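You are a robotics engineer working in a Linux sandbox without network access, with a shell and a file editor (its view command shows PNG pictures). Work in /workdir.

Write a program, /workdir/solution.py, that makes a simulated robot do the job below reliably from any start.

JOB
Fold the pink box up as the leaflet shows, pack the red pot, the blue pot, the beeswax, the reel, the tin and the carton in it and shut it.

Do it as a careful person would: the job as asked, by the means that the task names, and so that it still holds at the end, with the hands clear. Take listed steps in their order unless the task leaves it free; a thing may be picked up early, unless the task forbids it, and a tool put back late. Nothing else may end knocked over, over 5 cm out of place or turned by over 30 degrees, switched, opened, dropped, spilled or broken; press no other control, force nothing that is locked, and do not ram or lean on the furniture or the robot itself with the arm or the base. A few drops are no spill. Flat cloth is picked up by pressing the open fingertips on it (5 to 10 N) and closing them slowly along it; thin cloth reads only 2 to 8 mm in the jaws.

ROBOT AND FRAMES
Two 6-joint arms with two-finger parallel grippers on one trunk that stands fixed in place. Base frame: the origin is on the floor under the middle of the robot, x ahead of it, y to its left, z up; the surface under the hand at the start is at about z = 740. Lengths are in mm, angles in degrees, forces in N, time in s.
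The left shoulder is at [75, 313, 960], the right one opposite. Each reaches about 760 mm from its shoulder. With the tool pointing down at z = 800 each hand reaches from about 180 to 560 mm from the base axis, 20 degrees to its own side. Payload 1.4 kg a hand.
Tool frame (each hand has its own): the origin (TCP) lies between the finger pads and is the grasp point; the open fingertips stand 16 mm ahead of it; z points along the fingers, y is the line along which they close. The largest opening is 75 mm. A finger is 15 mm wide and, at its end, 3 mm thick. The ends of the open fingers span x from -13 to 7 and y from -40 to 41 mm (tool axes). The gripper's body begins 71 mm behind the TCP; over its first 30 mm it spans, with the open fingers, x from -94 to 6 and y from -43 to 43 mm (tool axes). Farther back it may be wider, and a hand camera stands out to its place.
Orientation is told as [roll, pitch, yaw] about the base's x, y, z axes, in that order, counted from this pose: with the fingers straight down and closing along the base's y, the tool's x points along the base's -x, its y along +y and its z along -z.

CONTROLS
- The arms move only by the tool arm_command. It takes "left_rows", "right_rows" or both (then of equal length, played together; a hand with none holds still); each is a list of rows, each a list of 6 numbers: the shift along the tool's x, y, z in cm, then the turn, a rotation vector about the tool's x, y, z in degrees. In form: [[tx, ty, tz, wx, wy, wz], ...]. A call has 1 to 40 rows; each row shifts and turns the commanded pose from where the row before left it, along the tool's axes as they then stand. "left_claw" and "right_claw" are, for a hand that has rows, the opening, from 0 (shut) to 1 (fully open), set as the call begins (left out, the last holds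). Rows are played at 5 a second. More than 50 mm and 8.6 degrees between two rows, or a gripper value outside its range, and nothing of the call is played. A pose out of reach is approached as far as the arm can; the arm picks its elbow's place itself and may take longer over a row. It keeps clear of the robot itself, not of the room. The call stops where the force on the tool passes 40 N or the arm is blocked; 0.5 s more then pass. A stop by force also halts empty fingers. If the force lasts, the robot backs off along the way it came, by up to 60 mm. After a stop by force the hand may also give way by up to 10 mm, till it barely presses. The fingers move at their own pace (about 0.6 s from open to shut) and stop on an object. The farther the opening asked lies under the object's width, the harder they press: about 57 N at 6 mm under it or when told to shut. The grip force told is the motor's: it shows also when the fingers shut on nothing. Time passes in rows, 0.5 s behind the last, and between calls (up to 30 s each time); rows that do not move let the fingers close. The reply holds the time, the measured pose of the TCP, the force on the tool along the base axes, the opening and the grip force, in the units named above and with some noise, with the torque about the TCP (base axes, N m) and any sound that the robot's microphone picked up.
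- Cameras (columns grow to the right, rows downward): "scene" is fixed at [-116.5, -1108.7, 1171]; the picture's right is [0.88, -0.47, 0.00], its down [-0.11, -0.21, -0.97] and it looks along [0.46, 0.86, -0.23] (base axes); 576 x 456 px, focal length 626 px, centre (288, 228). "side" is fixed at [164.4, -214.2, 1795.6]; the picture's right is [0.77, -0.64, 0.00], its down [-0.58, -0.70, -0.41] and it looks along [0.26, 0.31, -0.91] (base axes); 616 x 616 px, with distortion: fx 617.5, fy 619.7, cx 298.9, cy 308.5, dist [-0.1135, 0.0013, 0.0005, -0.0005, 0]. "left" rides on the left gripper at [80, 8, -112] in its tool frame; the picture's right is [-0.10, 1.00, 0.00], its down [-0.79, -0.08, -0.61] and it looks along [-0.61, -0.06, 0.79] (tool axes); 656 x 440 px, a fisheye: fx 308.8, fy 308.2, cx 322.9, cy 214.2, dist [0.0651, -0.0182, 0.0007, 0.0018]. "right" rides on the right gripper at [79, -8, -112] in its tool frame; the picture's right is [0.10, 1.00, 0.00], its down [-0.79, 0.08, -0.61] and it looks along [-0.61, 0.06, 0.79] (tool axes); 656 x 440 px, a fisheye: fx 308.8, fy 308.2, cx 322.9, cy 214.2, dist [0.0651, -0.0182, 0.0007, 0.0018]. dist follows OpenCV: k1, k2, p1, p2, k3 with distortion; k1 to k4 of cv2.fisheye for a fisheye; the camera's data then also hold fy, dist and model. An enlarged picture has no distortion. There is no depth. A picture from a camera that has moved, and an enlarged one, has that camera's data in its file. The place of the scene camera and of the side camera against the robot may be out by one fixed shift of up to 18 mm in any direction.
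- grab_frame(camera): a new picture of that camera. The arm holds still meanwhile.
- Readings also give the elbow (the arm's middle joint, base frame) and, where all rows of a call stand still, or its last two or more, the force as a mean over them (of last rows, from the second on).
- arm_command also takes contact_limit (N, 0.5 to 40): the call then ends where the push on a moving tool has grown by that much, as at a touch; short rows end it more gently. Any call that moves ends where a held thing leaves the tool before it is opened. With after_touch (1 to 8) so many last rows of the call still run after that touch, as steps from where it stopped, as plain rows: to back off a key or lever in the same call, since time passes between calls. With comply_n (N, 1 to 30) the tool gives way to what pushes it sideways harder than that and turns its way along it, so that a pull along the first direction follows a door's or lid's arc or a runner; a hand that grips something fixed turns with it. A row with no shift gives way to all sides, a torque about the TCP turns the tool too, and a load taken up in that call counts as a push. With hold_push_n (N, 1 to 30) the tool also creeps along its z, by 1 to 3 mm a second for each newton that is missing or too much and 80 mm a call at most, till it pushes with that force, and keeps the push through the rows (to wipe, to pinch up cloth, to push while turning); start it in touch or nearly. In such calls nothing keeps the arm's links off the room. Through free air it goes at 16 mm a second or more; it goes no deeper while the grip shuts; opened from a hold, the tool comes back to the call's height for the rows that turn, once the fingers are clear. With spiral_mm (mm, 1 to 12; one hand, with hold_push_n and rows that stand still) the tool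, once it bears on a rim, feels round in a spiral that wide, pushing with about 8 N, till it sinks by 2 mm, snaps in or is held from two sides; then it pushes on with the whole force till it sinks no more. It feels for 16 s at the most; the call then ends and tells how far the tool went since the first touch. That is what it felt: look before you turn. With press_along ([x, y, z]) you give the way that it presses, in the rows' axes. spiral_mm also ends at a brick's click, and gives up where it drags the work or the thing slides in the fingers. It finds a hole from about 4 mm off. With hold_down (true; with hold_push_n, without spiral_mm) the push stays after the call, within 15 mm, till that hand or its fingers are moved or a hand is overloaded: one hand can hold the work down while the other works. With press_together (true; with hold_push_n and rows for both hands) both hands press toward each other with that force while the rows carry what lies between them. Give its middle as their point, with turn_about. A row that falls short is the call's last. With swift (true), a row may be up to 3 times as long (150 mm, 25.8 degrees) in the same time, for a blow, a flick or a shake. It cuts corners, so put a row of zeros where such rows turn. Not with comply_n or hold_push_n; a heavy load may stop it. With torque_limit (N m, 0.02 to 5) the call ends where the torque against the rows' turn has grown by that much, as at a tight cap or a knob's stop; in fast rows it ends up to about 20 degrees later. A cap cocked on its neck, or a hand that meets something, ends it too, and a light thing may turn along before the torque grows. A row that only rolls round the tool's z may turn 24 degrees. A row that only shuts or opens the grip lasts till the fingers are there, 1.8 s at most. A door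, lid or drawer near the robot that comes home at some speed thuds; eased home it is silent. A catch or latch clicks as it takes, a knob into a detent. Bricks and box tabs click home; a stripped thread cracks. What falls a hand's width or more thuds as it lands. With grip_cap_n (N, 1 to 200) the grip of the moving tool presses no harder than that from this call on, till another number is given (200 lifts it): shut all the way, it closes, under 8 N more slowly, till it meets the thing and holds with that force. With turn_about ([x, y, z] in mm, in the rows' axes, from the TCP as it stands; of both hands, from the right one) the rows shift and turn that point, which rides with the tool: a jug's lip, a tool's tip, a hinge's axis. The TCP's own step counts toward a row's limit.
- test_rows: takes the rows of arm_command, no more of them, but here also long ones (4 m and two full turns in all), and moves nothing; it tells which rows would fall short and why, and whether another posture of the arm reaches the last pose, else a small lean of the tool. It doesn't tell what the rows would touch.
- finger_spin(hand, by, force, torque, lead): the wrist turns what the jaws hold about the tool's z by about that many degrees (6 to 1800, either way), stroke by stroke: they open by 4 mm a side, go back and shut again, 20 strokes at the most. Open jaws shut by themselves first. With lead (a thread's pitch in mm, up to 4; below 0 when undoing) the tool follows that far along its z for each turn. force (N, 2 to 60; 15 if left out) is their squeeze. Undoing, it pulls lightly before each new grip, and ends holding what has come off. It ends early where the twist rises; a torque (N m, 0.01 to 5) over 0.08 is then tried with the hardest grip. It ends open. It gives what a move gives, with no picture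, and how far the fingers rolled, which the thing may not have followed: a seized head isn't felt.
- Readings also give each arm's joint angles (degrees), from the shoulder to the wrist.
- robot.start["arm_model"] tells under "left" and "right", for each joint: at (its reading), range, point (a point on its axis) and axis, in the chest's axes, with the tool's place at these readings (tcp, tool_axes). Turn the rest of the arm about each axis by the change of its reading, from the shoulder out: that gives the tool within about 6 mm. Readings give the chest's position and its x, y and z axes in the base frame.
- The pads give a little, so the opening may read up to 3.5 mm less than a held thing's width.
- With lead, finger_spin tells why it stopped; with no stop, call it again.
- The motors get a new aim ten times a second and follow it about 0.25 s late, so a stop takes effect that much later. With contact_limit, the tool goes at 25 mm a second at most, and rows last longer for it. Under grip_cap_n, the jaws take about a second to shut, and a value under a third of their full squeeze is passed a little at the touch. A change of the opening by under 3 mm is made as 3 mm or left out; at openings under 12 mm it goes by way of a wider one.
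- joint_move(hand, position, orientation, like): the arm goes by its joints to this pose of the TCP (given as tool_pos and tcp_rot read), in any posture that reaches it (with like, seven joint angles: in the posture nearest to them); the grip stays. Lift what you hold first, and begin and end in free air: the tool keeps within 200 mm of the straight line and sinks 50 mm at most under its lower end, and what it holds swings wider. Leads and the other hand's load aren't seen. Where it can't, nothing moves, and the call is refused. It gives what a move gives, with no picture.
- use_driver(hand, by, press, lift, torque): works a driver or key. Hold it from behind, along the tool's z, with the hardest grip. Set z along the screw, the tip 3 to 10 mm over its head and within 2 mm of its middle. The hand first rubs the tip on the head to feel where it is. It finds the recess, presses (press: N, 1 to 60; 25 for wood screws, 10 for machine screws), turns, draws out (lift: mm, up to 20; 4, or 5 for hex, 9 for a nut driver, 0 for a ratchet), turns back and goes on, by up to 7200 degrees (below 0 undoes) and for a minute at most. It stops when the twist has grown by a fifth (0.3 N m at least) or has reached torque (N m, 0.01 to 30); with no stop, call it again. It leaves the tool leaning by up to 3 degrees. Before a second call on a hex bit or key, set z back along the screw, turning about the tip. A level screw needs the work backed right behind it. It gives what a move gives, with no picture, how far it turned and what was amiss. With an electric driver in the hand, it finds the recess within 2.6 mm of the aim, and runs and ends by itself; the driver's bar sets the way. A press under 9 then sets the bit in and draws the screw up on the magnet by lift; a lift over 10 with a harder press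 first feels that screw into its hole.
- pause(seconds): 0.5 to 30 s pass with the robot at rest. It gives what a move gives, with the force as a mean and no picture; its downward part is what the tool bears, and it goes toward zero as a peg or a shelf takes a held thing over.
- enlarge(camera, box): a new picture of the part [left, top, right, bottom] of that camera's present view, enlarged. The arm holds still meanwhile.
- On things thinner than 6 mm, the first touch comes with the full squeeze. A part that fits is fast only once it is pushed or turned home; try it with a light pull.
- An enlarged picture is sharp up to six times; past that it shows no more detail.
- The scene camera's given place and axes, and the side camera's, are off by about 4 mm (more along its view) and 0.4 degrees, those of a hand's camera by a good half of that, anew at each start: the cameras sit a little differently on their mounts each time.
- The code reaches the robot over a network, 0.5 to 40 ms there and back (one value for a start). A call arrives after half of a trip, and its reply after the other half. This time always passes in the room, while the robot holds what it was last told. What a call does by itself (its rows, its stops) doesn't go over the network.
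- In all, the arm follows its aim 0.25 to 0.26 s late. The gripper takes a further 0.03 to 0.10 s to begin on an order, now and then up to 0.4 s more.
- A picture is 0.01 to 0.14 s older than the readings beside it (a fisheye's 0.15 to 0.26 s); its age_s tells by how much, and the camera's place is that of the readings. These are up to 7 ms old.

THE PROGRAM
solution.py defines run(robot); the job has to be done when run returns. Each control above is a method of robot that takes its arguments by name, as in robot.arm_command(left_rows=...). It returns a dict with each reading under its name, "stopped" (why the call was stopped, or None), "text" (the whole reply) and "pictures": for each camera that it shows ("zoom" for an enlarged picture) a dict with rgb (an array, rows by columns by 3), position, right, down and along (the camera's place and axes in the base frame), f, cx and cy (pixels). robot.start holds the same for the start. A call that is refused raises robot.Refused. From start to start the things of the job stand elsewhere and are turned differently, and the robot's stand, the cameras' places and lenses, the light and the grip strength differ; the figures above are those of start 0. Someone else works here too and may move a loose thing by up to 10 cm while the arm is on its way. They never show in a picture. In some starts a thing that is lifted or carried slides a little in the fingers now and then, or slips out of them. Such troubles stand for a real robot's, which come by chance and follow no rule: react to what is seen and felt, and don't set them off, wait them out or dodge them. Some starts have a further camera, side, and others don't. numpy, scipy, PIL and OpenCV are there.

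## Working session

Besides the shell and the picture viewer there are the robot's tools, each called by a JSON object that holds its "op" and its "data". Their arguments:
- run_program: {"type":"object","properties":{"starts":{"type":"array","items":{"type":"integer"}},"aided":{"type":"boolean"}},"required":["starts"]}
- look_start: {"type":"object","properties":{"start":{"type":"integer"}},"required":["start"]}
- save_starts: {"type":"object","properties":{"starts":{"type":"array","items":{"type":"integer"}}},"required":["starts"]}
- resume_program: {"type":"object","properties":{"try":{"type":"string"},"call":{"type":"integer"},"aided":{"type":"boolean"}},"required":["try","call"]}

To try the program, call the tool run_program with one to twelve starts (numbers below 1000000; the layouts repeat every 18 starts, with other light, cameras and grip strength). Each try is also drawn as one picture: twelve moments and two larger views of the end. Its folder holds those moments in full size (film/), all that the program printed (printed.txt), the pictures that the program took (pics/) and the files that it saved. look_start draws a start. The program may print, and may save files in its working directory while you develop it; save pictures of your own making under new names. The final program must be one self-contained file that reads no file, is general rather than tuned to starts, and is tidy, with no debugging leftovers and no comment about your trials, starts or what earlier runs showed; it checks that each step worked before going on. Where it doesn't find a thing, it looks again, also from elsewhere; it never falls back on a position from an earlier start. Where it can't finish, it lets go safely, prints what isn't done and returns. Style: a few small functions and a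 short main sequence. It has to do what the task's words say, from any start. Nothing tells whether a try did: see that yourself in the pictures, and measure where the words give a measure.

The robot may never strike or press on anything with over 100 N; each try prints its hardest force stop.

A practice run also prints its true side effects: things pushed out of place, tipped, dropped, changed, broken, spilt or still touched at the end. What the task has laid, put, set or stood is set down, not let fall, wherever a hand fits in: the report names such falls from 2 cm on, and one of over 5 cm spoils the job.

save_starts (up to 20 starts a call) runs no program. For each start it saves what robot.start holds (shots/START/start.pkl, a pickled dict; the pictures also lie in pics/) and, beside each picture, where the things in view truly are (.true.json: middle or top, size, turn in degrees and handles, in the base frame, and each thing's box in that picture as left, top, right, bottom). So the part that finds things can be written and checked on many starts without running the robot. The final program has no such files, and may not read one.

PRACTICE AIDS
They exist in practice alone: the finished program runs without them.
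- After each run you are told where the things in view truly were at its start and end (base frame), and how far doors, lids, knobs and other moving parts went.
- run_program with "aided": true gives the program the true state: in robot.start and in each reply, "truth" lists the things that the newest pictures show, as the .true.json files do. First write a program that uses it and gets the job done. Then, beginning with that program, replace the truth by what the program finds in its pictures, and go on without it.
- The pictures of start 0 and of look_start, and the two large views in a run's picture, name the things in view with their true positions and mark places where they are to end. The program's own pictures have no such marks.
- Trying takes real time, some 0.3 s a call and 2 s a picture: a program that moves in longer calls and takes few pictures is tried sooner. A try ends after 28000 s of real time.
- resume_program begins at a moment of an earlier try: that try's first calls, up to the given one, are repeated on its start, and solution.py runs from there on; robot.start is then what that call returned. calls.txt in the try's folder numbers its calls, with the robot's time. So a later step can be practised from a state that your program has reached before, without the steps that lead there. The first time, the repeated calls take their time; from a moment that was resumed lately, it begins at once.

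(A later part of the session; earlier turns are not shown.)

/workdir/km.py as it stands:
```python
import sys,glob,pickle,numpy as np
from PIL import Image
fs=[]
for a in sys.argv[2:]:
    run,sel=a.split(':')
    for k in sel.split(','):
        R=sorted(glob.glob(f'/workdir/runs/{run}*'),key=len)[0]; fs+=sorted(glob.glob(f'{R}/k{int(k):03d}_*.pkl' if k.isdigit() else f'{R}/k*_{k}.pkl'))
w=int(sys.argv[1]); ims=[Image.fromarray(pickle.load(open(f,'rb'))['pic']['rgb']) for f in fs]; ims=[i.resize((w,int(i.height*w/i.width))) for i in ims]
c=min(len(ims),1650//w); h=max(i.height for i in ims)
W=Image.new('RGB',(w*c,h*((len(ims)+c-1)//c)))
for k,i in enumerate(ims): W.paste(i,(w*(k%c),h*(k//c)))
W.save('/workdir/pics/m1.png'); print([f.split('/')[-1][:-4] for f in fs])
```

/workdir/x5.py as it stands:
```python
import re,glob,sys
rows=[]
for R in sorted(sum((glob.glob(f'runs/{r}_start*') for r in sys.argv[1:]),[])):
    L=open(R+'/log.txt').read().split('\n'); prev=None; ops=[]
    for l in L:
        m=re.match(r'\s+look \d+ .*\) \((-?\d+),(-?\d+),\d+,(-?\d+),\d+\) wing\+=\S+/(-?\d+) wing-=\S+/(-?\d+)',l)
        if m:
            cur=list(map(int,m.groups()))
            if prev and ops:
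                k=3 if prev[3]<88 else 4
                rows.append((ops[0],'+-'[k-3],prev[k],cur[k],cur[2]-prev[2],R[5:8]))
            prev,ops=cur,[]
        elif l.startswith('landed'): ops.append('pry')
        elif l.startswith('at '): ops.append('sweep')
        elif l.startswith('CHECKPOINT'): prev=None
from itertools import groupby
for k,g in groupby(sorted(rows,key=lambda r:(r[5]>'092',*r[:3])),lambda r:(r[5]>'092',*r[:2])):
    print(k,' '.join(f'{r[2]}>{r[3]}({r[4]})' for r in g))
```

{"op": "run_program", "data": {"starts": [100,101,102,103,104,97], "aided": true}}

```text
start 100: the program ran to its end; ended at 1107 s after 553 calls; force stops 0; side effects: none; picture: runs/097_start100/film.png
truly, at the start (base frame, mm): pink box middle [385.0, -80.0, 741.0], turned 35.0 degrees; red pot middle [520.0, 87.0, 751.0], turned -170.0 degrees; pink box inside top [384.0, -79.0, 743.0], turned 35.0 degrees; blue pot middle [618.0, -32.0, 751.0], turned -13.0 degrees; beeswax middle [597.0, -348.0, 749.0], turned -140.0 degrees; reel middle [644.0, 39.0, 750.0], turned 1.0 degrees; tin middle [636.0, -142.0, 749.0], turned 119.0 degrees; carton middle [597.0, -238.0, 750.0], turned 83.0 degrees; purple t-shirt middle [447.0, 519.0, 765.0], its own corners (two of the hem, then the upper outer ends) [[380.0, 517.0, 742.0], [446.0, 494.0, 767.0], [424.0, 599.0, 741.0], [426.0, 441.0, 741.0]], the middle of its top edge [517.0, 591.0, 741.0], 20% lying open; teal peg bar middle [436.0, -678.0, 753.0], turned -87.0 degrees; pink peg bar middle [486.0, -682.0, 753.0], turned 88.0 degrees; pink peg bar middle [536.0, -678.0, 753.0], turned -89.0 degrees; pink box lid flap middle [210.0, 166.0, 741.0], turned to 0.0 degrees (shut 90.0, open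 0.0); pink box right lid wing middle [338.0, 143.0, 741.0], turned to 0.0 degrees (shut 90.0, open 0.0); yellow peg bar middle [586.0, -682.0, 753.0], turned -87.0 degrees; pink box left front ear middle [364.0, -226.0, 741.0], turned to -0.0 degrees (shut 90.0, open 0.0)
truly, at the end (base frame, mm): pink box middle [400.0, -38.0, 741.0], turned 1.0 degrees; red pot middle [388.0, -171.0, 751.0], turned 131.0 degrees; pink box inside top [400.0, -37.0, 743.0], turned 1.0 degrees; blue pot middle [459.0, -172.0, 751.0], turned -20.0 degrees; beeswax middle [597.0, -348.0, 749.0], turned -140.0 degrees; reel middle [328.0, -220.0, 750.0], turned -38.0 degrees; tin middle [636.0, -142.0, 749.0], turned 119.0 degrees; carton middle [597.0, -238.0, 750.0], turned 83.0 degrees; pink box wall top middle [401.0, -117.0, 790.0], turned to 89.1 degrees (shut 90.0, open 0.0); pink box inner wall middle [401.0, -113.0, 766.0], turned to 90.1 degrees (shut 90.0, open 0.0); pink box front wall middle [401.0, -120.0, 766.0], turned to 89.4 degrees (shut 90.0, open 0.0); pink box left front ear middle [354.0, -118.0, 766.0], turned to 89.6 degrees (shut 90.0, open 0.0); pink box right front ear middle [449.0, -116.0, 766.0], turned to 89.6 degrees (shut 90.0, open 0.0); pink box left side middle [323.0, -40.0, 766.0], turned to 89.9 degrees (shut 90.0, open 0.0); pink box right side middle [477.0, -37.0, 766.0], turned to 89.2 degrees (shut 90.0, open 0.0); pink box left back ear middle [349.0, 39.0, 766.0], turned to 90.9 degrees (shut 90.0, open 0.0)
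truly, parts that move: pink box lid flap turns from 90 (shut) to 0 (open) degrees: 0 at the start, 0 to 112.8 on the way, 56.9 at the end; pink box right lid wing turns from 90 (shut) to 0 (open) degrees: 0 at the start, 0 to 172 on the way, 93.7 at the end; pink box left front ear turns from 90 (shut) to 0 (open) degrees: -0 at the start, -70.1 to 172.1 on the way, 89.6 at the end; pink box left side turns from 90 (shut) to 0 (open) degrees: -0 at the start, -0 to 159.7 on the way, 89.9 at the end; pink box lid turns from 90 (shut) to 0 (open) degrees: -0 at the start, -0.7 to 21.7 on the way, 5.3 at the end; pink box back wall turns from 90 (shut) to 0 (open) degrees: -0 at the start, -0.7 to 35.8 on the way, 32.7 at the end; pink box right back ear turns from 90 (shut) to 0 (open) degrees: 0 at the start, -29.7 to 172.1 on the way, 89.9 at the end; pink box left lid wing turns from 90 (shut) to 0 (open) degrees: 0 at the start, 0 to 172 on the way, 94.1 at the end

start 101: the program ran to its end; ended at 1193 s after 621 calls; force stops 0; side effects: none; picture: runs/097_start101/film.png
truly, at the start (base frame, mm): pink box middle [307.0, 42.0, 741.0], turned -12.0 degrees; red pot middle [547.0, 51.0, 751.0], turned -177.0 degrees; pink box inside top [308.0, 43.0, 743.0], turned -12.0 degrees; blue pot middle [491.0, -21.0, 751.0], turned -96.0 degrees; beeswax middle [432.0, -231.0, 749.0], turned -154.0 degrees; reel middle [560.0, -120.0, 750.0], turned 85.0 degrees; tin middle [303.0, -294.0, 749.0], turned 46.0 degrees; carton middle [479.0, -148.0, 750.0], turned 46.0 degrees; pink box back wall middle [330.0, 145.0, 741.0], turned to -0.0 degrees (shut 90.0, open 0.0); pink box left back ear middle [232.0, 166.0, 741.0], turned to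 0.0 degrees (shut 90.0, open 0.0); pink box right back ear middle [428.0, 123.0, 741.0], turned to 0.0 degrees (shut 90.0, open 0.0); pink box inner wall middle [273.0, -115.0, 741.0], turned to 0.0 degrees (shut 90.0, open 0.0); pink box left side middle [209.0, 63.0, 741.0], turned to -0.0 degrees (shut 90.0, open 0.0); pink box right side middle [406.0, 20.0, 741.0], turned to -0.0 degrees (shut 90.0, open 0.0); pink box lid middle [351.0, 243.0, 741.0], turned to 0.0 degrees (shut 90.0, open 0.0); pink box wall top middle [279.0, -88.0, 741.0], turned to -0.0 degrees (shut 90.0, open 0.0)
truly, at the end (base frame, mm): pink box middle [390.0, -28.0, 741.0], turned 1.0 degrees; red pot middle [345.0, -237.0, 751.0], turned 157.0 degrees; pink box inside top [390.0, -27.0, 743.0], turned 1.0 degrees; blue pot middle [521.0, -219.0, 751.0], turned -119.0 degrees; beeswax middle [522.0, -300.0, 749.0], turned -150.0 degrees; reel middle [571.0, -156.0, 750.0], turned 80.0 degrees; tin middle [583.0, -264.0, 749.0], turned 123.0 degrees; carton middle [392.0, -407.0, 750.0], turned -19.0 degrees; pink box wall top middle [391.0, -107.0, 790.0], turned to 88.7 degrees (shut 90.0, open 0.0); pink box inner wall middle [390.0, -103.0, 766.0], turned to 90.5 degrees (shut 90.0, open 0.0); pink box front wall middle [391.0, -110.0, 766.0], turned to 89.4 degrees (shut 90.0, open 0.0); pink box left front ear middle [343.0, -107.0, 766.0], turned to 89.6 degrees (shut 90.0, open 0.0); pink box right front ear middle [438.0, -106.0, 765.0], turned to 89.6 degrees (shut 90.0, open 0.0); pink box right side middle [466.0, -27.0, 766.0], turned to 90.5 degrees (shut 90.0, open 0.0); pink box left side middle [313.0, -29.0, 766.0], turned to 89.1 degrees (shut 90.0, open 0.0);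 pink box left back ear middle [339.0, 48.0, 766.0], turned to 92.1 degrees (shut 90.0, open 0.0)
truly, parts that move: pink box back wall turns from 90 (shut) to 0 (open) degrees: -0 at the start, -0.4 to 35.7 on the way, 32.7 at the end; pink box left back ear turns from 90 (shut) to 0 (open) degrees: 0 at the start, -75.2 to 172.1 on the way, 92.1 at the end; pink box right back ear turns from 90 (shut) to 0 (open) degrees: 0 at the start, -30 to 172.1 on the way, 88.9 at the end; pink box inner wall turns from 90 (shut) to 0 (open) degrees: 0 at the start, 0 to 111.8 on the way, 90.5 at the end; pink box left side turns from 90 (shut) to 0 (open) degrees: -0 at the start, -0 to 160.6 on the way, 89.1 at the end; pink box right side turns from 90 (shut) to 0 (open) degrees: -0 at the start, -0 to 148.6 on the way, 90.5 at the end; pink box lid turns from 90 (shut) to 0 (open) degrees: 0 at the start, -0.7 to 20.9 on the way, 4.8 at the end; pink box wall top turns from 90 (shut) to 0 (open) degrees: -0 at the start, -0.7 to 97 on the way, 88.7 at the end

start 102: the program ran to its end; ended at 1093 s after 565 calls; force stops 0; side effects: none; picture: runs/097_start102/film.png
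truly, at the start (base frame, mm): pink box middle [285.0, -112.0, 741.0], turned -23.0 degrees; red pot middle [505.0, 179.0, 751.0], turned 114.0 degrees; pink box inside top [286.0, -110.0, 743.0], turned -23.0 degrees; blue pot middle [501.0, -157.0, 751.0], turned 128.0 degrees; beeswax middle [439.0, -246.0, 749.0], turned -161.0 degrees; reel middle [536.0, -9.0, 750.0], turned 95.0 degrees; tin middle [536.0, -76.0, 749.0], turned -42.0 degrees; carton middle [546.0, -291.0, 750.0], turned -161.0 degrees; purple t-shirt middle [347.0, 569.0, 765.0], its own corners (two of the hem, then the upper outer ends) [[280.0, 567.0, 742.0], [346.0, 544.0, 767.0], [324.0, 649.0, 741.0], [326.0, 491.0, 741.0]], the middle of its top edge [417.0, 642.0, 741.0], 20% lying open; pink box right front ear middle [336.0, -250.0, 741.0], turned to -0.0 degrees (shut 90.0, open 0.0); pink box wall top middle [233.0, -234.0, 741.0], turned to -0.0 degrees (shut 90.0, open 0.0); pink box front wall middle [244.0, -209.0, 741.0], turned to -0.0 degrees (shut 90.0, open 0.0); pink box inner wall middle [222.0, -259.0, 741.0], turned to 0.0 degrees (shut 90.0, open 0.0); pink box right side middle [378.0, -151.0, 741.0], turned to -0.0 degrees (shut 90.0, open 0.0); pink box left front ear middle [151.0, -171.0, 741.0], turned to -0.0 degrees (shut 90.0, open 0.0); pink box left side middle [193.0, -72.0, 741.0], turned to -0.0 degrees (shut 90.0, open 0.0)
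truly, at the end (base frame, mm): pink box middle [383.0, -42.0, 741.0], turned -3.0 degrees; red pot middle [386.0, -185.0, 751.0], turned 74.0 degrees; pink box inside top [383.0, -41.0, 743.0], turned -3.0 degrees; blue pot middle [566.0, -173.0, 751.0], turned 124.0 degrees; beeswax middle [387.0, -413.0, 749.0], turned 172.0 degrees; reel middle [459.0, -415.0, 750.0], turned 48.0 degrees; tin middle [570.0, -93.0, 749.0], turned -84.0 degrees; carton middle [546.0, -291.0, 750.0], turned -161.0 degrees; pink box wall top middle [379.0, -121.0, 790.0], turned to 89.2 degrees (shut 90.0, open 0.0); pink box inner wall middle [380.0, -117.0, 766.0], turned to 90.0 degrees (shut 90.0, open 0.0); pink box front wall middle [379.0, -124.0, 766.0], turned to 89.4 degrees (shut 90.0, open 0.0); pink box right front ear middle [427.0, -123.0, 766.0], turned to 89.6 degrees (shut 90.0, open 0.0); pink box right side middle [460.0, -46.0, 766.0], turned to 89.1 degrees (shut 90.0, open 0.0); pink box left side middle [307.0, -39.0, 766.0], turned to 89.8 degrees (shut 90.0, open 0.0); pink box right back ear middle [437.0, 32.0, 766.0], turned to 91.5 degrees (shut 90.0, open 0.0); pink box left back ear middle [338.0, 38.0, 766.0], turned to 90.8 degrees (shut 90.0, open 0.0)
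truly, parts that move: pink box right front ear turns from 90 (shut) to 0 (open) degrees: -0 at the start, -37.2 to 172.1 on the way, 89.6 at the end; pink box wall top turns from 90 (shut) to 0 (open) degrees: -0 at the start, -0 to 97.3 on the way, 89.2 at the end; pink box front wall turns from 90 (shut) to 0 (open) degrees: -0 at the start, -0.3 to 90.6 on the way, 89.4 at the end; pink box inner wall turns from 90 (shut) to 0 (open) degrees: 0 at the start, 0 to 110.1 on the way, 90 at the end; pink box right side turns from 90 (shut) to 0 (open) degrees: -0 at the start, -0 to 148.9 on the way, 89.1 at the end; pink box left front ear turns from 90 (shut) to 0 (open) degrees: -0 at the start, -76.9 to 172.1 on the way, 89.6 at the end; pink box left side turns from 90 (shut) to 0 (open) degrees: -0 at the start, -0 to 160.8 on the way, 89.8 at the end; pink box left lid wing turns from 90 (shut) to 0 (open) degrees: 0 at the start, 0 to 172 on the way, 93.9 at the end

start 103: the program ran to its end; ended at 1180 s after 587 calls; force stops 0; side effects: none; picture: runs/097_start103/film.png
truly, at the start (base frame, mm): pink box middle [424.0, -62.0, 741.0], turned 14.0 degrees; red pot middle [666.0, 247.0, 751.0], turned 114.0 degrees; pink box inside top [424.0, -61.0, 743.0], turned 14.0 degrees; blue pot middle [684.0, -33.0, 751.0], turned -118.0 degrees; beeswax middle [643.0, -243.0, 749.0], turned -15.0 degrees; reel middle [586.0, 102.0, 750.0], turned -136.0 degrees; tin middle [755.0, -243.0, 749.0], turned -14.0 degrees; carton middle [690.0, -113.0, 750.0], turned -94.0 degrees; pink box left front ear middle [353.0, -191.0, 741.0], turned to -0.0 degrees (shut 90.0, open 0.0); pink box left side middle [327.0, -86.0, 741.0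], turned to -0.0 degrees (shut 90.0, open 0.0); pink box front wall middle [450.0, -165.0, 741.0], turned to -0.0 degrees (shut 90.0, open 0.0); pink box wall top middle [456.0, -191.0, 741.0], turned to -0.0 degrees (shut 90.0, open 0.0); pink box inner wall middle [463.0, -218.0, 741.0], turned to 0.0 degrees (shut 90.0, open 0.0); purple t-shirt middle [497.0, 619.0, 765.0], its own corners (two of the hem, then the upper outer ends) [[430.0, 617.0, 742.0], [496.0, 594.0, 767.0], [474.0, 699.0, 741.0], [476.0, 541.0, 741.0]], the middle of its top edge [567.0, 691.0, 741.0], 20% lying open; pink box left back ear middle [301.0, 16.0, 741.0], turned to 0.0 degrees (shut 90.0, open 0.0); pink box right front ear middle [548.0, -142.0, 741.0], turned to -0.0 degrees (shut 90.0, open 0.0)
truly, at the end (base frame, mm): pink box middle [385.0, -38.0, 741.0], turned -1.0 degrees; red pot middle [376.0, -172.0, 751.0], turned 32.0 degrees; pink box inside top [385.0, -37.0, 743.0], turned -1.0 degrees; blue pot middle [508.0, -147.0, 751.0], turned -92.0 degrees; beeswax middle [643.0, -243.0, 749.0], turned -15.0 degrees; reel middle [505.0, -26.0, 750.0], turned -122.0 degrees; tin middle [379.0, -365.0, 749.0], turned 0.0 degrees; carton middle [447.0, -183.0, 750.0], turned -72.0 degrees; pink box wall top middle [383.0, -117.0, 790.0], turned to 88.6 degrees (shut 90.0, open 0.0); pink box inner wall middle [383.0, -113.0, 766.0], turned to 90.6 degrees (shut 90.0, open 0.0); pink box front wall middle [383.0, -120.0, 766.0], turned to 89.4 degrees (shut 90.0, open 0.0); pink box right front ear middle [430.0, -118.0, 765.0], turned to 89.6 degrees (shut 90.0, open 0.0); pink box left front ear middle [336.0, -116.0, 766.0], turned to 89.6 degrees (shut 90.0, open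 0.0); pink box right side middle [461.0, -40.0, 766.0], turned to 90.1 degrees (shut 90.0, open 0.0); pink box left side middle [308.0, -37.0, 766.0], turned to 89.7 degrees (shut 90.0, open 0.0); pink box left back ear middle [336.0, 40.0, 766.0], turned to 91.4 degrees (shut 90.0, open 0.0)
truly, parts that move: pink box left front ear turns from 90 (shut) to 0 (open) degrees: -0 at the start, -75.7 to 172.1 on the way, 89.6 at the end; pink box left side turns from 90 (shut) to 0 (open) degrees: -0 at the start, -0 to 160.7 on the way, 89.7 at the end; pink box front wall turns from 90 (shut) to 0 (open) degrees: -0 at the start, -0.2 to 90.6 on the way, 89.4 at the end; pink box wall top turns from 90 (shut) to 0 (open) degrees: -0 at the start, -0.7 to 97.1 on the way, 88.6 at the end; pink box inner wall turns from 90 (shut) to 0 (open) degrees: 0 at the start, 0 to 109.6 on the way, 90.6 at the end; pink box left back ear turns from 90 (shut) to 0 (open) degrees: 0 at the start, -75.6 to 172.1 on the way, 91.4 at the end; pink box right front ear turns from 90 (shut) to 0 (open) degrees: -0 at the start, -37.4 to 172.1 on the way, 89.6 at the end; pink box left lid wing turns from 90 (shut) to 0 (open) degrees: 0 at the start, 0 to 172 on the way, 94 at the end

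start 104: the program ran to its end; ended at 157 s after 134 calls; force stops 0; side effects: none; picture: runs/097_start104/film.png
truly, at the start (base frame, mm): pink box middle [288.0, -92.0, 741.0], turned 17.0 degrees; red pot middle [436.0, 96.0, 751.0], turned 14.0 degrees; pink box inside top [287.0, -91.0, 743.0], turned 17.0 degrees; blue pot middle [499.0, -81.0, 751.0], turned -133.0 degrees; beeswax middle [481.0, -156.0, 749.0], turned 38.0 degrees; reel middle [466.0, 20.0, 750.0], turned -159.0 degrees; tin middle [560.0, 40.0, 749.0], turned 65.0 degrees; carton middle [500.0, -267.0, 750.0], turned 54.0 degrees; pink box right lid wing middle [315.0, 134.0, 741.0], turned to 0.0 degrees (shut 90.0, open 0.0); pink box right back ear middle [354.0, 37.0, 741.0], turned to 0.0 degrees (shut 90.0, open 0.0); pink box lid middle [229.0, 105.0, 741.0], turned to 0.0 degrees (shut 90.0, open 0.0); pink box back wall middle [258.0, 9.0, 741.0], turned to -0.0 degrees (shut 90.0, open 0.0); pink box lid flap middle [201.0, 197.0, 741.0], turned to 0.0 degrees (shut 90.0, open 0.0); pink box right side middle [384.0, -64.0, 741.0], turned to -0.0 degrees (shut 90.0, open 0.0); pink box left lid wing middle [141.0, 82.0, 741.0], turned to 0.0 degrees (shut 90.0, open 0.0); pink box front wall middle [318.0, -194.0, 741.0], turned to -0.0 degrees (shut 90.0, open 0.0)
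truly, at the end (base frame, mm): pink box middle [288.0, -92.0, 741.0], turned 17.0 degrees; red pot middle [411.0, 102.0, 759.0], turned 53.0 degrees; pink box inside top [287.0, -91.0, 743.0], turned 17.0 degrees; blue pot middle [499.0, -81.0, 751.0], turned -133.0 degrees; beeswax middle [481.0, -156.0, 749.0], turned 38.0 degrees; reel middle [466.0, 20.0, 750.0], turned -159.0 degrees; tin middle [560.0, 40.0, 749.0], turned 65.0 degrees; carton middle [500.0, -267.0, 750.0], turned 54.0 degrees; purple t-shirt middle [347.0, 519.0, 765.0], its own corners (two of the hem, then the upper outer ends) [[280.0, 517.0, 742.0], [346.0, 494.0, 767.0], [324.0, 599.0, 741.0], [326.0, 441.0, 741.0]], the middle of its top edge [417.0, 591.0, 741.0], 20% lying open; pink box inner wall middle [334.0, -246.0, 741.0], turned to 0.0 degrees (shut 90.0, open 0.0); pink box left front ear middle [222.0, -224.0, 741.0], turned to -0.0 degrees (shut 90.0, open 0.0); pink box wall top middle [326.0, -220.0, 741.0], turned to -0.0 degrees (shut 90.0, open 0.0); pink box lid flap middle [201.0, 197.0, 741.0], turned to 0.0 degrees (shut 90.0, open 0.0); pink box front wall middle [318.0, -194.0, 741.0], turned to -0.0 degrees (shut 90.0, open 0.0); pink box right lid wing middle [315.0, 134.0, 741.0], turned to 0.0 degrees (shut 90.0, open 0.0); pink box right front ear middle [415.0, -167.0, 741.0], turned to -0.0 degrees (shut 90.0, open 0.0)
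truly, parts that move: pink box right lid wing turns from 90 (shut) to 0 (open) degrees: 0 at the start, 0 to 0 on the way, 0 at the end; pink box right back ear turns from 90 (shut) to 0 (open) degrees: 0 at the start, 0 to 0 on the way, 0 at the end; pink box lid turns from 90 (shut) to 0 (open) degrees: 0 at the start, 0 to 0 on the way, 0 at the end; pink box back wall turns from 90 (shut) to 0 (open) degrees: -0 at the start, -0 to -0 on the way, -0 at the end; pink box lid flap turns from 90 (shut) to 0 (open) degrees: 0 at the start, 0 to 0 on the way, 0 at the end; pink box right side turns from 90 (shut) to 0 (open) degrees: -0 at the start, -0 to -0 on the way, -0 at the end; pink box left lid wing turns from 90 (shut) to 0 (open) degrees: 0 at the start, 0 to 0 on the way, 0 at the end; pink box front wall turns from 90 (shut) to 0 (open) degrees: -0 at the start, -0 to -0 on the way, -0 at the end

start 97: the program ran to its end; ended at 1214 s after 608 calls; force stops 0; side effects: none; picture: runs/097_start97/film.png
truly, at the start (base frame, mm): pink box middle [412.0, -73.0, 741.0], turned 14.0 degrees; red pot middle [551.0, 137.0, 751.0], turned 111.0 degrees; pink box inside top [412.0, -72.0, 743.0], turned 14.0 degrees; blue pot middle [646.0, 150.0, 751.0], turned 173.0 degrees; beeswax middle [608.0, -199.0, 749.0], turned 101.0 degrees; reel middle [554.0, 213.0, 750.0], turned -159.0 degrees; tin middle [645.0, -263.0, 749.0], turned -57.0 degrees; carton middle [617.0, -20.0, 750.0], turned -153.0 degrees; pink box left front ear middle [339.0, -201.0, 741.0], turned to -0.0 degrees (shut 90.0, open 0.0); purple t-shirt middle [447.0, 569.0, 765.0], its own corners (two of the hem, then the upper outer ends) [[380.0, 567.0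, 742.0], [446.0, 544.0, 767.0], [424.0, 649.0, 741.0], [426.0, 491.0, 741.0]], the middle of its top edge [517.0, 641.0, 741.0], 20% lying open; pink box front wall middle [437.0, -176.0, 741.0], turned to -0.0 degrees (shut 90.0, open 0.0); pink box wall top middle [443.0, -203.0, 741.0], turned to -0.0 degrees (shut 90.0, open 0.0); pink box left side middle [314.0, -97.0, 741.0], turned to -0.0 degrees (shut 90.0, open 0.0); pink box inner wall middle [450.0, -229.0, 741.0], turned to 0.0 degrees (shut 90.0, open 0.0); pink box right front ear middle [535.0, -154.0, 741.0], turned to -0.0 degrees (shut 90.0, open 0.0); pink box left back ear middle [290.0, 5.0, 741.0], turned to 0.0 degrees (shut 90.0, open 0.0)
truly, at the end (base frame, mm): pink box middle [404.0, -37.0, 741.0], turned 3.0 degrees; red pot middle [398.0, -168.0, 751.0], turned 78.0 degrees; pink box inside top [404.0, -36.0, 743.0], turned 3.0 degrees; blue pot middle [348.0, -291.0, 751.0], turned 124.0 degrees; beeswax middle [608.0, -199.0, 749.0], turned 101.0 degrees; reel middle [336.0, -216.0, 750.0], turned 149.0 degrees; tin middle [645.0, -263.0, 749.0], turned -57.0 degrees; carton middle [469.0, -168.0, 750.0], turned -160.0 degrees; pink box wall top middle [408.0, -116.0, 790.0], turned to 88.9 degrees (shut 90.0, open 0.0); pink box inner wall middle [407.0, -112.0, 766.0], turned to 90.3 degrees (shut 90.0, open 0.0); pink box front wall middle [408.0, -119.0, 766.0], turned to 89.4 degrees (shut 90.0, open 0.0); pink box left front ear middle [360.0, -118.0, 766.0], turned to 89.6 degrees (shut 90.0, open 0.0); pink box left side middle [327.0, -41.0, 766.0], turned to 89.5 degrees (shut 90.0, open 0.0); pink box right front ear middle [454.0, -114.0, 765.0], turned to 89.6 degrees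 (shut 90.0, open 0.0); pink box right side middle [480.0, -34.0, 766.0], turned to 91.1 degrees (shut 90.0, open 0.0); pink box left back ear middle [351.0, 38.0, 766.0], turned to 91.1 degrees (shut 90.0, open 0.0)
truly, parts that move: pink box left front ear turns from 90 (shut) to 0 (open) degrees: -0 at the start, -65 to 172.1 on the way, 89.6 at the end; pink box front wall turns from 90 (shut) to 0 (open) degrees: -0 at the start, -0.3 to 90.6 on the way, 89.4 at the end; pink box wall top turns from 90 (shut) to 0 (open) degrees: -0 at the start, -0.4 to 97.3 on the way, 88.9 at the end; pink box left side turns from 90 (shut) to 0 (open) degrees: -0 at the start, -0 to 158 on the way, 89.5 at the end; pink box inner wall turns from 90 (shut) to 0 (open) degrees: 0 at the start, 0 to 111.4 on the way, 90.3 at the end; pink box right front ear turns from 90 (shut) to 0 (open) degrees: -0 at the start, -39.5 to 172.1 on the way, 89.6 at the end; pink box left back ear turns from 90 (shut) to 0 (open) degrees: 0 at the start, -64.9 to 172.1 on the way, 91.1 at the end; pink box left lid wing turns from 90 (shut) to 0 (open) degrees: 0 at the start, 0 to 172 on the way, 93.7 at the end
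```

```bash
cd /workdir && python3 x5.py 097; grep -h "back=.*/\|look failed" runs/097_start*/log.txt | sed -E 's/look [0-9]+ t=[0-9]+//; s/wrong=//' | tr -s ' ' | cut -c1-90; awk '/CHECKPOINT found/{f=1} f' runs/097_start104/log.txt | cut -c1-190 | head -60; ls runs/097_start104 | tr '\n' ' '
```

```text
(True, 'pry', '+') 0>12(0) 0>8(0) 0>7(0) 0>10(0) 0>4(0) 4>21(0) 7>20(0) 8>24(0) 10>26(0) 12>28(0)
(True, 'pry', '-') 0>15(1) 0>4(0) 0>16(2) 0>16(0) 0>10(0) 4>16(0) 10>29(0) 15>35(0) 16>34(0) 16>34(0) 16>36(0)
(True, 'sweep', '+') 20>95(1) 21>95(2) 24>96(2) 26>95(0) 28>94(1)
(True, 'sweep', '-') 29>94(-1) 34>93(-1) 34>94(-1) 35>94(-1) 36>94(-2)
 0.025 (394,-41,2) (393,-43,741,1,0) back=7.5/0 lid=-7.0/-0
 0.021 (396,-41,2) (397,-43,741,1,0) back=40.9/0 lid=-1.9/22
 0.026 (398,-35,1) (400,-38,741,1,0) back=35.6/33 lid=1.9/5
 0.022 (377,-37,-0) (383,-36,741,0,0) back=6.2/0 lid=-6.1/-0
 0.019 (380,-35,0) (387,-35,741,-1,0) back=39.9/0 lid=-0.9/21
 0.026 (383,-27,2) (390,-28,741,1,0) back=37.4/33 lid=-1.1/5
 0.026 (377,-42,-2) (376,-48,741,-3,0) back=8.4/0 lid=-8.0/-0
 0.025 (380,-41,-2) (380,-47,741,-4,0) back=40.9/0 lid=-4.5/20
 0.028 (383,-37,-1) (383,-42,741,-3,0) back=35.7/33 lid=0.2/4
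 0.024 (397,-40,3) (384,-43,741,2,0) back=8.1/0 lid=-7.7/-0
 0.021 (400,-40,3) (387,-44,741,2,0) back=40.2/0 lid=-4.8/18
 0.031 (398,-33,1) (385,-38,741,-1,0) back=36.6/31 lid=-2.5/4
 0.022 (385,-38,2) (396,-38,741,1,0) back=6.1/0 lid=-5.8/-0
 0.020 (387,-40,2) (400,-41,741,1,0) back=40.1/0 lid=-4.4/17
 0.031 (392,-35,4) (404,-37,741,3,0) back=40.8/34 lid=-5.4/2
CHECKPOINT found 47 t=55
   red pot 0.92 [440.5 100.5] 0 was [440. 100.] (array([439.6,  95.3, 751. ]), 14.0, 0)
took red pot right -134 25 r (205,146,8) d(4,4,3) e(5,-7,4) F(3,1,-1) o36 | [288, -92, 741, 17] 
   stop: stopped in row 5 (right hand): the held thing left the tool; the comma []
down False r (199,143,79) d(0,0,0) e(0,0,0) F(4,2,-0) o12 | [288, -92, 741, 17] 
   red pot 0.28 [421.42 105.14] 0 was [438.92 100.14] (array([414.7, 101.4, 759. ]), 53.0, 86)
   red pot 0.28 [410.92 111.14] 0 was [438.92 100.14] (array([414.7, 101.4, 759. ]), 53.0, 86)
   red pot 0.27 [410.92 108.14] 0 was [438.92 100.14] (array([414.7, 101.4, 759. ]), 53.0, 86)
   eased right 2 [ 340. -110. 1006.]
   eased left 2 [ 340.  110. 1006.]
FAILED the red pot is not to be seen
calls.txt ck_found.pkl film film.png k001_cal.pkl k002_cal.pkl k003_cal.pkl k004_cal.pkl k005_cal.pkl k006_cal.pkl k007_cal.pkl k008_cal.pkl k009_cal.pkl k010_cal.pkl k011_cal.pkl k012_cal.pkl k013_survey.pkl k014_survey.pkl k015_survey.pkl k016_survey.pkl k017_survey.pkl k018_survey.pkl k019_survey.pkl k020_survey.pkl k021_item.pkl k022_item.pkl k023_item.pkl k024_item.pkl k025_survey.pkl k026_survey.pkl k027_survey.pkl k028_survey.pkl k029_survey.pkl k030_survey.pkl k031_survey.pkl k032_survey.pkl k033_survey.pkl k034_survey.pkl k035_survey.pkl k036_survey.pkl k037_survey.pkl k038_survey.pkl k039_survey.pkl k040_survey.pkl k041_survey.pkl k042_survey.pkl k043_survey.pkl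 k044_survey.pkl k045_survey.pkl k046_survey.pkl k047_survey.pkl k048_survey.pkl log.txt pics printed.txt solution.py 
```

```bash
cd /workdir && sed -n '1,/^def gather/p' dev/h_pack.py
```

```text
# Moving the things

LEANS = (25, 32, 39, 46)  # of a hand that takes a thing; more lean reaches further
CARRY, SLIDE = 74.0, 12.0  # the height of a carried thing, and how far short of its place in the box it comes down
# Points on the robot's own mounting plate, and on the blank's outline.
PLATE = np.array(list(product((100.0, 130, 160, 190), range(-420, 421, 20), (845, 865, 885))))
OUTLINE = np.array([(*(a + t * (np.array(b) - a)), CARD / 2, i) for i, (_, _, _, outline, _) in enumerate(PANELS.values())
                    for a, b in zip(np.array(outline), outline[1:] + outline[:1]) for t in np.linspace(0, 1, 2 + int(np.linalg.norm(b - a) / 8))])


def outline(bot, box=None):
    return apply(bot.box if box is None else box, place(stack(bot.angles), OUTLINE[:, :3], OUTLINE[:, 3].astype(int)))


def distance(P, Q):
    return np.linalg.norm(np.atleast_2d(P)[:, None, :2] - Q[:, :2], axis=2).min(1)


def in_box(bot, spots):
    """The u and v of spots on the table."""
    return apply(inv(bot.box), np.c_[np.atleast_2d(spots), np.zeros(len(np.atleast_2d(spots)))])[:, :2].T


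def boxed(bot, good):
    return np.abs(in_box(bot, good.spot)).max() < 72


def obstacles(bot, good):
    points = np.vstack([PLATE, outline(bot)] + [g.hull() for g in bot.goods if g is not good])
    return points[points[:, 2] > TABLE + 8]


def clearance(points, T, opening):
    """How far the points stay from the hand's fingers, body and camera."""
    x, y, z = apply(inv(T), points).T
    d = np.minimum(TIP - z, 100)
    hand = np.max([-d, x - 6.5, 0.76 * (-x - 5.5 - 0.85 * d), np.abs(y) - opening / 2 - np.maximum(3 + 0.13 * d, 0.4 * d - 4), -z - 200], 0)
    return min(hand.min(), np.sqrt((x - 86)**2 + (y / 1.3)**2 + (z + 120)**2).min() - 21)


class Clasp:
    """A way to hold a thing: by which hand, where its camera points and how far the hand leans that way."""

    def __init__(self, good, h, toward, lean):
        self.h, self.toward, self.lean = h, toward, lean
        self.width = 2 * good.half[int(abs(cos(toward - good.yaw)) > 0.7)]

    def at(self, spot, lift=0.0, back=0.0, toward=None):
        side = heading(self.toward if toward is None else toward)
        up = turned(UP, side, self.lean)
        tip = np.array([*spot, TABLE + lift + 10]) + up * (back - (7.5 - 5.5 * sin(self.lean)) / cos(self.lean))
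        return tool_at(tip, np.cross(UP, side), up, side)

    def fits(self, bot, points, spot, toward, room):
        """Whether the hand gets to the spot and away from it, clear of the points."""
        poses = [self.at(spot, lift, back, toward) for lift, back in ((0, 0), (CARRY, 0), (0, 45), (CARRY, 35))]
        return (np.linalg.norm(spot - bot.arms[self.h].points[0][:2]) < 535 + 200 * sin(self.lean)
                and all(clearance(points, T, self.width + room) > 3 for T in poses) and all(reaches(bot, self.h, T, 3.5) for T in poses))


def homeward(bot, h, spot):
    return bearing(bot.arms[h].points[0][:2] - spot)


def clasps(bot, good, hands, leans=LEANS, room=20):
    """The ways to take the thing where it lies, the best first."""
    points = obstacles(bot, good)
    for lean in leans:
        for h in sorted(hands, key=lambda h: h != bot.front):
            home = homeward(bot, h, good.spot)
            for toward in sorted(home + np.arange(-75, 76, 15) if good.round else good.yaw + np.arange(0, 360, 90), key=lambda t: -cos(t - home - good.veer)):
                clasp = Clasp(good, h, toward, lean)
                if clasp.fits(bot, points, good.spot, toward, room):
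                    yield clasp
                    if good.round:
                        break


def berth(bot, good):
    """The free place in the box that is nearest to the thing's own."""
    places = good.place + np.mgrid[-70:71:2, -100:101:2].reshape(2, -1).T
    spots = apply(bot.box, np.c_[places, np.zeros(len(places))])[:, :2]
    cost = np.linalg.norm(places - good.place, axis=1) + 20 * np.maximum(np.abs(places - [0, 7]) + good.half - [62, 65], 0).sum(1)
    for g in bot.goods:
        if g is not good and boxed(bot, g):
            cost += 10 * np.maximum(good.half[1] + 5 - g.beyond(spots - SLIDE * bot.box[:2, 1] - g.spot, g.yaw), 0)
    return spots[cost.argmin()]


def into_box(bot, good, room=20):
    """The clasp, spot and heading that take the thing straight to its place in the box, or None."""
    if in_box(bot, good.spot)[1, 0] < 35 or boxed(bot, good):
        for clasp in clasps(bot, good, [bot.front], LEANS[:1], room):
            if clasp.width == 2 * good.half[0]:
                return clasp, berth(bot, good), bearing(-bot.box[:, 1])


def layings(bot, good, barred):
    """Clasps, free spots and headings by which the thing can be moved, the spots near the front of the box first."""
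    points, (u, v) = obstacles(bot, good), in_box(bot, bot.spots)
    free = (bot.room > 36) & ~barred & (distance(bot.spots, np.array([g.spot for g in bot.goods if g is not good])) > 72)
    free &= (distance(bot.spots, points) > 44) & ((np.abs(u) > 80) | (np.abs(v - 120) > 210))
    order = [i for i in np.argsort(np.linalg.norm(bot.spots - apply(bot.home, [0, -135, 0])[:2], axis=1)) if free[i]]
    for clasp in clasps(bot, good, bot.hands):
        for spot in bot.spots[order]:
            for toward in homeward(bot, clasp.h, spot) + np.array([0, 30, -30, 60, -60]):
                if clasp.fits(bot, points, spot, toward, 12):
                    yield clasp, spot, toward


def onto_table(bot, good, barred, handy=False):
    """A way to lay the thing elsewhere, or None; if it is to lie handy, to where it can be packed from."""
    plans, was = [], (good.spot, good.yaw)
    for clasp, spot, toward in islice(layings(bot, good, barred), 400):
        good.spot, good.yaw = spot, good.yaw + toward - clasp.toward
        fine = not handy or into_box(bot, good, 28)
        good.spot, good.yaw = was
        if fine:
            return clasp, spot, toward
        plans += [(clasp, spot, toward)] * bool(np.linalg.norm(spot - good.spot) > 30)
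    return plans[0] if plans else None


def survey(bot, wanted):
    """Look over the table from several places till the wanted things are found, the colourless tin last."""
    views, wanted = [], sorted(wanted, key=lambda g: g.colour is None)
    for shift in (0, 90, -90):
        for stance in SURVEYS:
            stand(bot, stance, shift, left_claw=1, right_claw=1)
            views += [(bot.picture(h), arm.eye()) for h, arm in bot.arms.items()]
            keep(bot, 'survey', 'left', views[-2][0]), keep(bot, 'survey', 'right', views[-1][0])
        while wanted and spot_good(bot, wanted[0], views, (470, 0), 520, 2.5):
            wanted.pop(0)
        if not wanted:
            return views
    raise Failed(f'the {wanted[0].name} is not to be seen')


def sight_good(bot, good, clasp):
    """Look at the thing from over it; True if it lies where it was thought to."""
    h, arm, spot, yaw = clasp.h, bot.arms[clasp.h], good.spot, good.yaw
    park(bot, other(h))
    for lift, back in ((90, 35), (55, 35), (40, 110)):
        T = clasp.at(spot, lift, back)
        if reaches(bot, h, T, 3.5):
            reach(bot, h, T, 75, hold=1)
            views = [(bot.picture(h), arm.eye())]
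            keep(bot, 'item', h, views[0][0], name=good.name)
            if spot_good(bot, good, views, spot, 130, 1.5, CARD * boxed(bot, good)):
                return np.linalg.norm(good.spot - spot) < 12 and (good.round or abs(sin(good.yaw - yaw)) < 0.2)
    survey(bot, [good])
    return False


def ferry(bot, h, T):
    """Waypoints to a pose as the joints lead there, but never lower than both ends."""
    arm = bot.arms[h]
    way = [arm.true(q) for q in np.linspace(arm.aim, arm.posture(arm.eased(T)), 9)]
    level = min(apply(way[i], TIP * UP)[2] for i in (0, -1))
    return [pose(max(0, level - apply(P, TIP * UP)[2]) * UP) @ P for P in way[1:]]


def carry(bot, good, clasp, goal, toward, floor):
    """Set the thing down at goal, or back where it lay if that is blocked; True if it stayed in the fingers."""
    h, arm, origin = clasp.h, bot.arms[clasp.h], (good.spot, clasp.toward, CARD * boxed(bot, good))
    holding = lambda: abs(arm.opening + 1 - clasp.width) < 6
    at = lambda z, back=0: clasp.at(spot, level + z, back, way)
    spot, way, level = origin
    move(bot, h, at(10, 45), clasp.width + 20, step=25)
    if move(bot, h, [at(0, 25), at(0)], step=12, hold=1) and gap(arm.now, at(0))[0] < 8:
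        move(bot, h, at(0), 0, hold=5, grip_cap_n=25)
        bot.carrier = h
    report(bot, f'took {good.name} {h} {clasp.toward:.0f} {clasp.lean}', bot.box, [h])
    via = [clasp.at(apply(bot.box, [0, -10, 0])[:2], CARRY, 0, toward)] * bool(floor)
    for place in ((goal, toward, floor), origin):
        up = at(CARRY - level)
        spot, way, level = place
        short = pose(-SLIDE * bot.box[:3, 1] * bool(level))
        for leg, step in (([up], 20), (via, 25), ([short @ at(CARRY - level)], 25), ([short @ at(12), short @ at(3), at(0)], 8)):
            if holding() and leg:
                move(bot, h, ferry(bot, h, leg[0]) if step > 20 else leg, step=step, hold=1)
                good.spot = apply(arm.now @ inv(clasp.at((0, 0), level)), TABLE * UP)[:2]
        if not holding() or gap(arm.now, at(0))[0] < 15:
            break
    done, bot.carrier = holding(), None
    report(bot, f'down {done}', bot.box, [h])
    move(bot, h, arm.goal, max(arm.opening, clasp.width) + 9, hold=2, grip_cap_n=200)
    move(bot, h, [at(CARRY, back) for back in (0, 35)] if done else pose([0, 0, max(0, TABLE + 90 - arm.goal[2, 3])]) @ arm.goal, step=20)
    good.yaw += way - clasp.toward
    return done


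def draw_in(bot, good):
    """Hook a finger over a thing that can't be taken where it lies, and draw it toward the nearer arm."""
    far, h = min((np.linalg.norm(good.spot - bot.arms[h].points[0][:2]), h) for h in bot.hands)
    clasp, home = Clasp(good, h, homeward(bot, h, good.spot), LEANS[-1]), heading(homeward(bot, h, good.spot))
    up, side = turned(UP, home, np.interp(far, (520, 680), (25, 62))), np.cross(home, UP) * bot.arms[h].side

    def at(s, z, f=0):
        return tool_at(np.array([*good.spot, TABLE + good.height + z]) + (s - good.half[0]) * home, np.cross(up, side), up, side), f * (0.5 * home * (s > 0) - UP)

    if sight_good(bot, good, clasp):
        move(bot, h, at(40, 45), 0, step=20)
        move(bot, h, [at(-8, 14), at(-8, 0), at(-8, -3, 3), at(2, -3, 3), at(24, -3, 3), at(24, 6), at(55, 45)], step=10)
        report(bot, 'drawn', bot.box, [h])
        good.spot = good.spot + 28 * home[:2]
        sight_good(bot, good, clasp)


def shift(bot, good, plan, floor=0.0):
    """Carry out a plan, unless a close look shows that the thing lies elsewhere."""
    if plan is None:
        return draw_in(bot, good)
    clasp, goal, toward = plan
    yaw = good.yaw
    if sight_good(bot, good, clasp):
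        clasp.toward += 0 if good.round else (good.yaw - yaw + 90) % 180 - 90
        if clasp.fits(bot, obstacles(bot, good), good.spot, clasp.toward, 14) and not carry(bot, good, clasp, goal, toward, floor):
            good.veer = -50 if good.veer > 0 else 50
            sight_good(bot, good, clasp)


def in_the_way(bot, spots, reach):
    """Whether things at these spots would meet the blank as it is slid home, or the hands as they fold it there."""
    u, v = apply(inv(bot.home), np.c_[spots, np.zeros(len(spots))]).T[:2]
    hit = np.any([(np.abs(u) < w + reach) & (v > a - reach) & (v < b + reach) for w, a, b in ((150, -150, 150), (135, 0, 290), (100, -300, 385))], 0)
    gaps = [distance(spots, outline(bot, blend(bot.box, bot.home, t))) for t in np.linspace(0, 1, 13)]
    return hit | (np.min(gaps, 0) < np.minimum(reach + 15, gaps[0] - 3))


def clear_table(bot):
    """Lay the things that are in the way of the folding elsewhere."""
    barred = in_the_way(bot, bot.spots, 30) | (distance(bot.spots, outline(bot)) < 45)
    for _ in range(16):
        stray = [g for g in bot.goods if in_the_way(bot, g.spot[None], g.half[0])[0]]
        if not stray:
            return
        plans = ((g, onto_table(bot, g, barred)) for g in stray)
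        shift(bot, *next((p for p in plans if p[1]), (stray[0], None)))
    raise Failed('the table is not clear for folding')


def gather(bot):
```

```bash
cd /workdir && echo "carries: $(cat runs/0[6-9]*_start*/log.txt | grep -c '^took')  runs with carries: $(grep -l '^took' runs/0[6-9]*_start*/log.txt | wc -l)"; grep -B2 -A1 "^down False" runs/0[6-9]*_start*/log.txt | grep -v "^--" | cut -c6-175 | sed 's/log.txt//' | tail -60; python3 km.py 540 097_start104:21,22,23
```

```text
carries: 767  runs with carries: 87
090_start47/-   stop:  [('right hand out of reach, approached as far as the arm can', "row 1 (row 1: the arm would meet the robot's body; short by 5.0 mm and 0.0 d
090_start47/-took tin right -179 25 r (50,-336,47) d(0,0,0) e(0,0,0) F(1,1,-1) o55 | [307, 42, 741, -12] 
090_start47/:down False r (50,-336,47) d(0,0,0) e(0,0,0) F(1,1,-1) o55 | [307, 42, 741, -12] 
090_start47/-   tin 1.03 [ 293.5 -297. ] 0 was [ 294.5 -297.5] (array([ 291.8, -296.5,  749. ]), 46.0, 0)
090_start47/-   stop:  [('right hand out of reach, approached as far as the arm can', "row 1 (row 1: the arm would meet the robot's body; short by 5.0 mm and 0.0 d
090_start47/-took tin right -179 25 r (50,-333,48) d(0,0,0) e(0,0,0) F(-1,-0,-1) o55 | [307, 42, 741, -12] 
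090_start47/:down False r (50,-333,48) d(0,0,0) e(0,0,0) F(-1,-0,-1) o55 | [307, 42, 741, -12] 
090_start47/-   tin 1.04 [ 293. -296.] 0 was [ 294.  -296.5] (array([ 291.8, -296.5,  749. ]), 46.0, 0)
090_start47/-   stop:  [('right hand out of reach, approached as far as the arm can', "row 1 (row 1: the arm would meet the robot's body; short by 4.0 mm and 0.0 d
090_start47/-took tin right -179 25 r (50,-333,47) d(0,0,0) e(0,0,0) F(1,1,-1) o55 | [307, 42, 741, -12] 
090_start47/:down False r (50,-333,47) d(0,0,0) e(0,0,0) F(1,1,-1) o55 | [307, 42, 741, -12] 
090_start47/-   tin 1.07 [ 294.  -296.5] 0 was [ 293.5 -295.5] (array([ 291.8, -296.5,  749. ]), 46.0, 0)
090_start47/-   stop:  [('right hand out of reach, approached as far as the arm can', "row 1 (row 1: the arm would meet the robot's body; short by 4.0 mm and 0.0 d
090_start47/-took tin right -179 25 r (48,-332,47) d(0,0,0) e(0,0,0) F(-0,0,-2) o55 | [307, 42, 741, -12] 
090_start47/:down False r (48,-332,47) d(0,0,0) e(0,0,0) F(-0,0,-2) o55 | [307, 42, 741, -12] 
090_start47/-   tin 1.06 [ 293.5 -297. ] 0 was [ 293. -296.] (array([ 291.8, -296.5,  749. ]), 46.0, 0)
090_start47/-   stop:  [('right hand out of reach, approached as far as the arm can', "row 1 (row 1: the arm would meet the robot's body; short by 5.0 mm and 0.0 d
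090_start47/-took tin right -179 25 r (52,-335,48) d(0,0,0) e(0,0,0) F(0,-0,-2) o55 | [307, 42, 741, -12] 
090_start47/:down False r (52,-335,48) d(0,0,0) e(0,0,0) F(0,-0,-2) o55 | [307, 42, 741, -12] 
090_start47/-   tin 1.07 [ 294.5 -296. ] 0 was [ 294. -298.] (array([ 291.8, -296.5,  749. ]), 46.0, 0)
090_start47/-   stop:  [('right hand out of reach, approached as far as the arm can', "row 1 (row 1: the arm would meet the robot's body; short by 5.0 mm and 0.0 d
090_start47/-took tin right -179 25 r (50,-331,48) d(0,0,0) e(0,0,0) F(-1,1,-2) o55 | [307, 42, 741, -12] 
090_start47/:down False r (50,-331,48) d(0,0,0) e(0,0,0) F(-1,1,-2) o55 | [307, 42, 741, -12] 
090_start47/-   tin 1.07 [ 294.  -296.5] 0 was [ 293.5 -295.5] (array([ 291.8, -296.5,  749. ]), 46.0, 0)
090_start67/-   carton 0.66 [ 701.  -113.5] 84 was [ 697.5 -112.5] (array([ 699.2, -113.5,  750. ]), -94.0, 0)
090_start67/-took carton right 174 46 r (306,-94,8) d(0,2,1) e(1,-0,2) F(2,0,-1) o0 | [385, -35, 742, 3] 
090_start67/:down False r (306,-94,8) d(0,2,1) e(1,-0,2) F(2,0,-1) o0 | [385, -35, 742, 3] 
090_start67/-   carton 0.67 [ 757.  -105.5] 84 was [ 701.  -113.5] (array([ 754.2, -109.8,  750. ]), -94.0, 0)
090_start67/-took beeswax right -175 32 r (251,-224,7) d(2,2,1) e(-0,-3,-1) F(1,0,-1) o35 | [385, -32, 741, 3] lid=4.9
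090_start67/-   stop: stopped in row 5 (right hand): the held thing left the tool; the comma []
090_start67/:down False r (250,-225,82) d(0,0,0) e(0,0,0) F(-2,1,0) o15 | [385, -32, 741, 3] 
090_start67/-   beeswax 0.86 [ 649.78 -243.75] 0 was [ 653.78 -241.25] (array([ 648.4, -246.2,  749. ]), -14.0, 0)
091_start55/-   blue pot 0.82 [634.5 -22.5] 0 was [632.5 -20. ] (array([633.3, -20.9, 751. ]), 95.0, 0)
091_start55/-took blue pot right -154 39 r (257,39,6) d(1,2,0) e(3,0,2) F(5,3,-1) o0 | [378, -32, 742, -5] 
091_start55/:down False r (257,39,6) d(1,2,0) e(3,0,2) F(5,3,-1) o0 | [378, -32, 742, -5] 
091_start55/-   blue pot 0.87 [669.5 -76. ] 0 was [634.5 -22.5] (array([667.1, -73. , 751. ]), 99.0, 0)
091_start62/-   beeswax 0.88 [ 545.5 -195.5] 0 was [ 545.  -197.5] (array([ 547.1, -197.1,  749. ]), 87.0, 0)
091_start62/-took beeswax right -168 25 r (166,-393,5) d(1,1,-0) e(0,-2,-1) F(2,0,-1) o0 | [324, 175, 741, 8] 
091_start62/:down False r (166,-393,5) d(1,1,-0) e(0,-2,-1) F(2,0,-1) o0 | [324, 175, 741, 8] 
091_start62/-   beeswax 0.86 [ 514.5 -136.5] 0 was [ 545.5 -195.5] (array([ 515.3, -135.9,  749. ]), 92.0, 0)
096_start90/-   blue pot 0.86 [505.5 353. ] 0 was [505.  352.5] (array([505. , 353.1, 751. ]), 20.0, 0)
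096_start90/-took blue pot left -173 25 l (115,395,4) d(3,1,-0) e(1,-5,3) F(0,-0,-1) o0 | [391, -41, 741, -1] 
096_start90/:down False l (115,395,4) d(3,1,-0) e(1,-5,3) F(0,-0,-1) o0 | [391, -41, 741, -1] 
096_start90/-   blue pot 0.83 [527.  257.5] 0 was [505.5 353. ] (array([528. , 256.4, 751. ]), 16.0, 0)
096_start95/-   red pot 0.95 [588.  186.5] 0 was [587.5 187.5] (array([589.1, 185.6, 751. ]), -40.0, 0)
096_start95/-took red pot left 168 25 l (208,233,5) d(2,-1,-0) e(-3,-3,1) F(2,-0,-1) o0 | [380, -42, 741, -3] side+=89.2
096_start95/:down False l (208,233,5) d(2,-1,-0) e(-3,-3,1) F(2,-0,-1) o0 | [380, -42, 741, -3] 
096_start95/-   red pot 0.95 [585.5 254.5] 0 was [588.  186.5] (array([587.1, 253.6, 751. ]), -40.0, 0)
096_start97/-   stop: stopped in row 7 (right hand): the force on the tool passed its limit  []
096_start97/-took blue pot right -223 25 r (-64,-252,4) d(0,0,0) e(0,0,0) F(1,-0,-2) o58 | [402, -35, 741, 2] 
096_start97/:down False r (-64,-252,4) d(0,0,0) e(0,0,0) F(1,-0,-2) o58 | [402, -35, 741, 2] 
096_start97/-   blue pot 0.83 [ 336.05 -289.58] 0 was [ 335.55 -291.58] (array([ 333. , -291.3,  751. ]), 124.0, 0)
097_start102/-   tin 0.91 [534. -73.] 0 was [535. -75.] (array([534.1, -73.4, 749. ]), -42.0, 0)
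097_start102/-took tin right -155 25 r (221,134,5) d(3,1,0) e(3,-5,-3) F(2,2,-1) o0 | [285, -112, 741, -23] 
097_start102/:down False r (221,134,5) d(3,1,0) e(3,-5,-3) F(2,2,-1) o0 | [285, -112, 741, -23] 
097_start102/-   tin 0.69 [ 513.5 -117.5] 0 was [534. -73.] (array([ 502.1, -118.4,  749. ]), -40.0, 0)
097_start104/-took red pot right -134 25 r (205,146,8) d(4,4,3) e(5,-7,4) F(3,1,-1) o36 | [288, -92, 741, 17] 
097_start104/-   stop: stopped in row 5 (right hand): the held thing left the tool; the comma []
097_start104/:down False r (199,143,79) d(0,0,0) e(0,0,0) F(4,2,-0) o12 | [288, -92, 741, 17] 
097_start104/-   red pot 0.28 [421.42 105.14] 0 was [438.92 100.14] (array([414.7, 101.4, 759. ]), 53.0, 86)
['k021_item', 'k022_item', 'k023_item']
```

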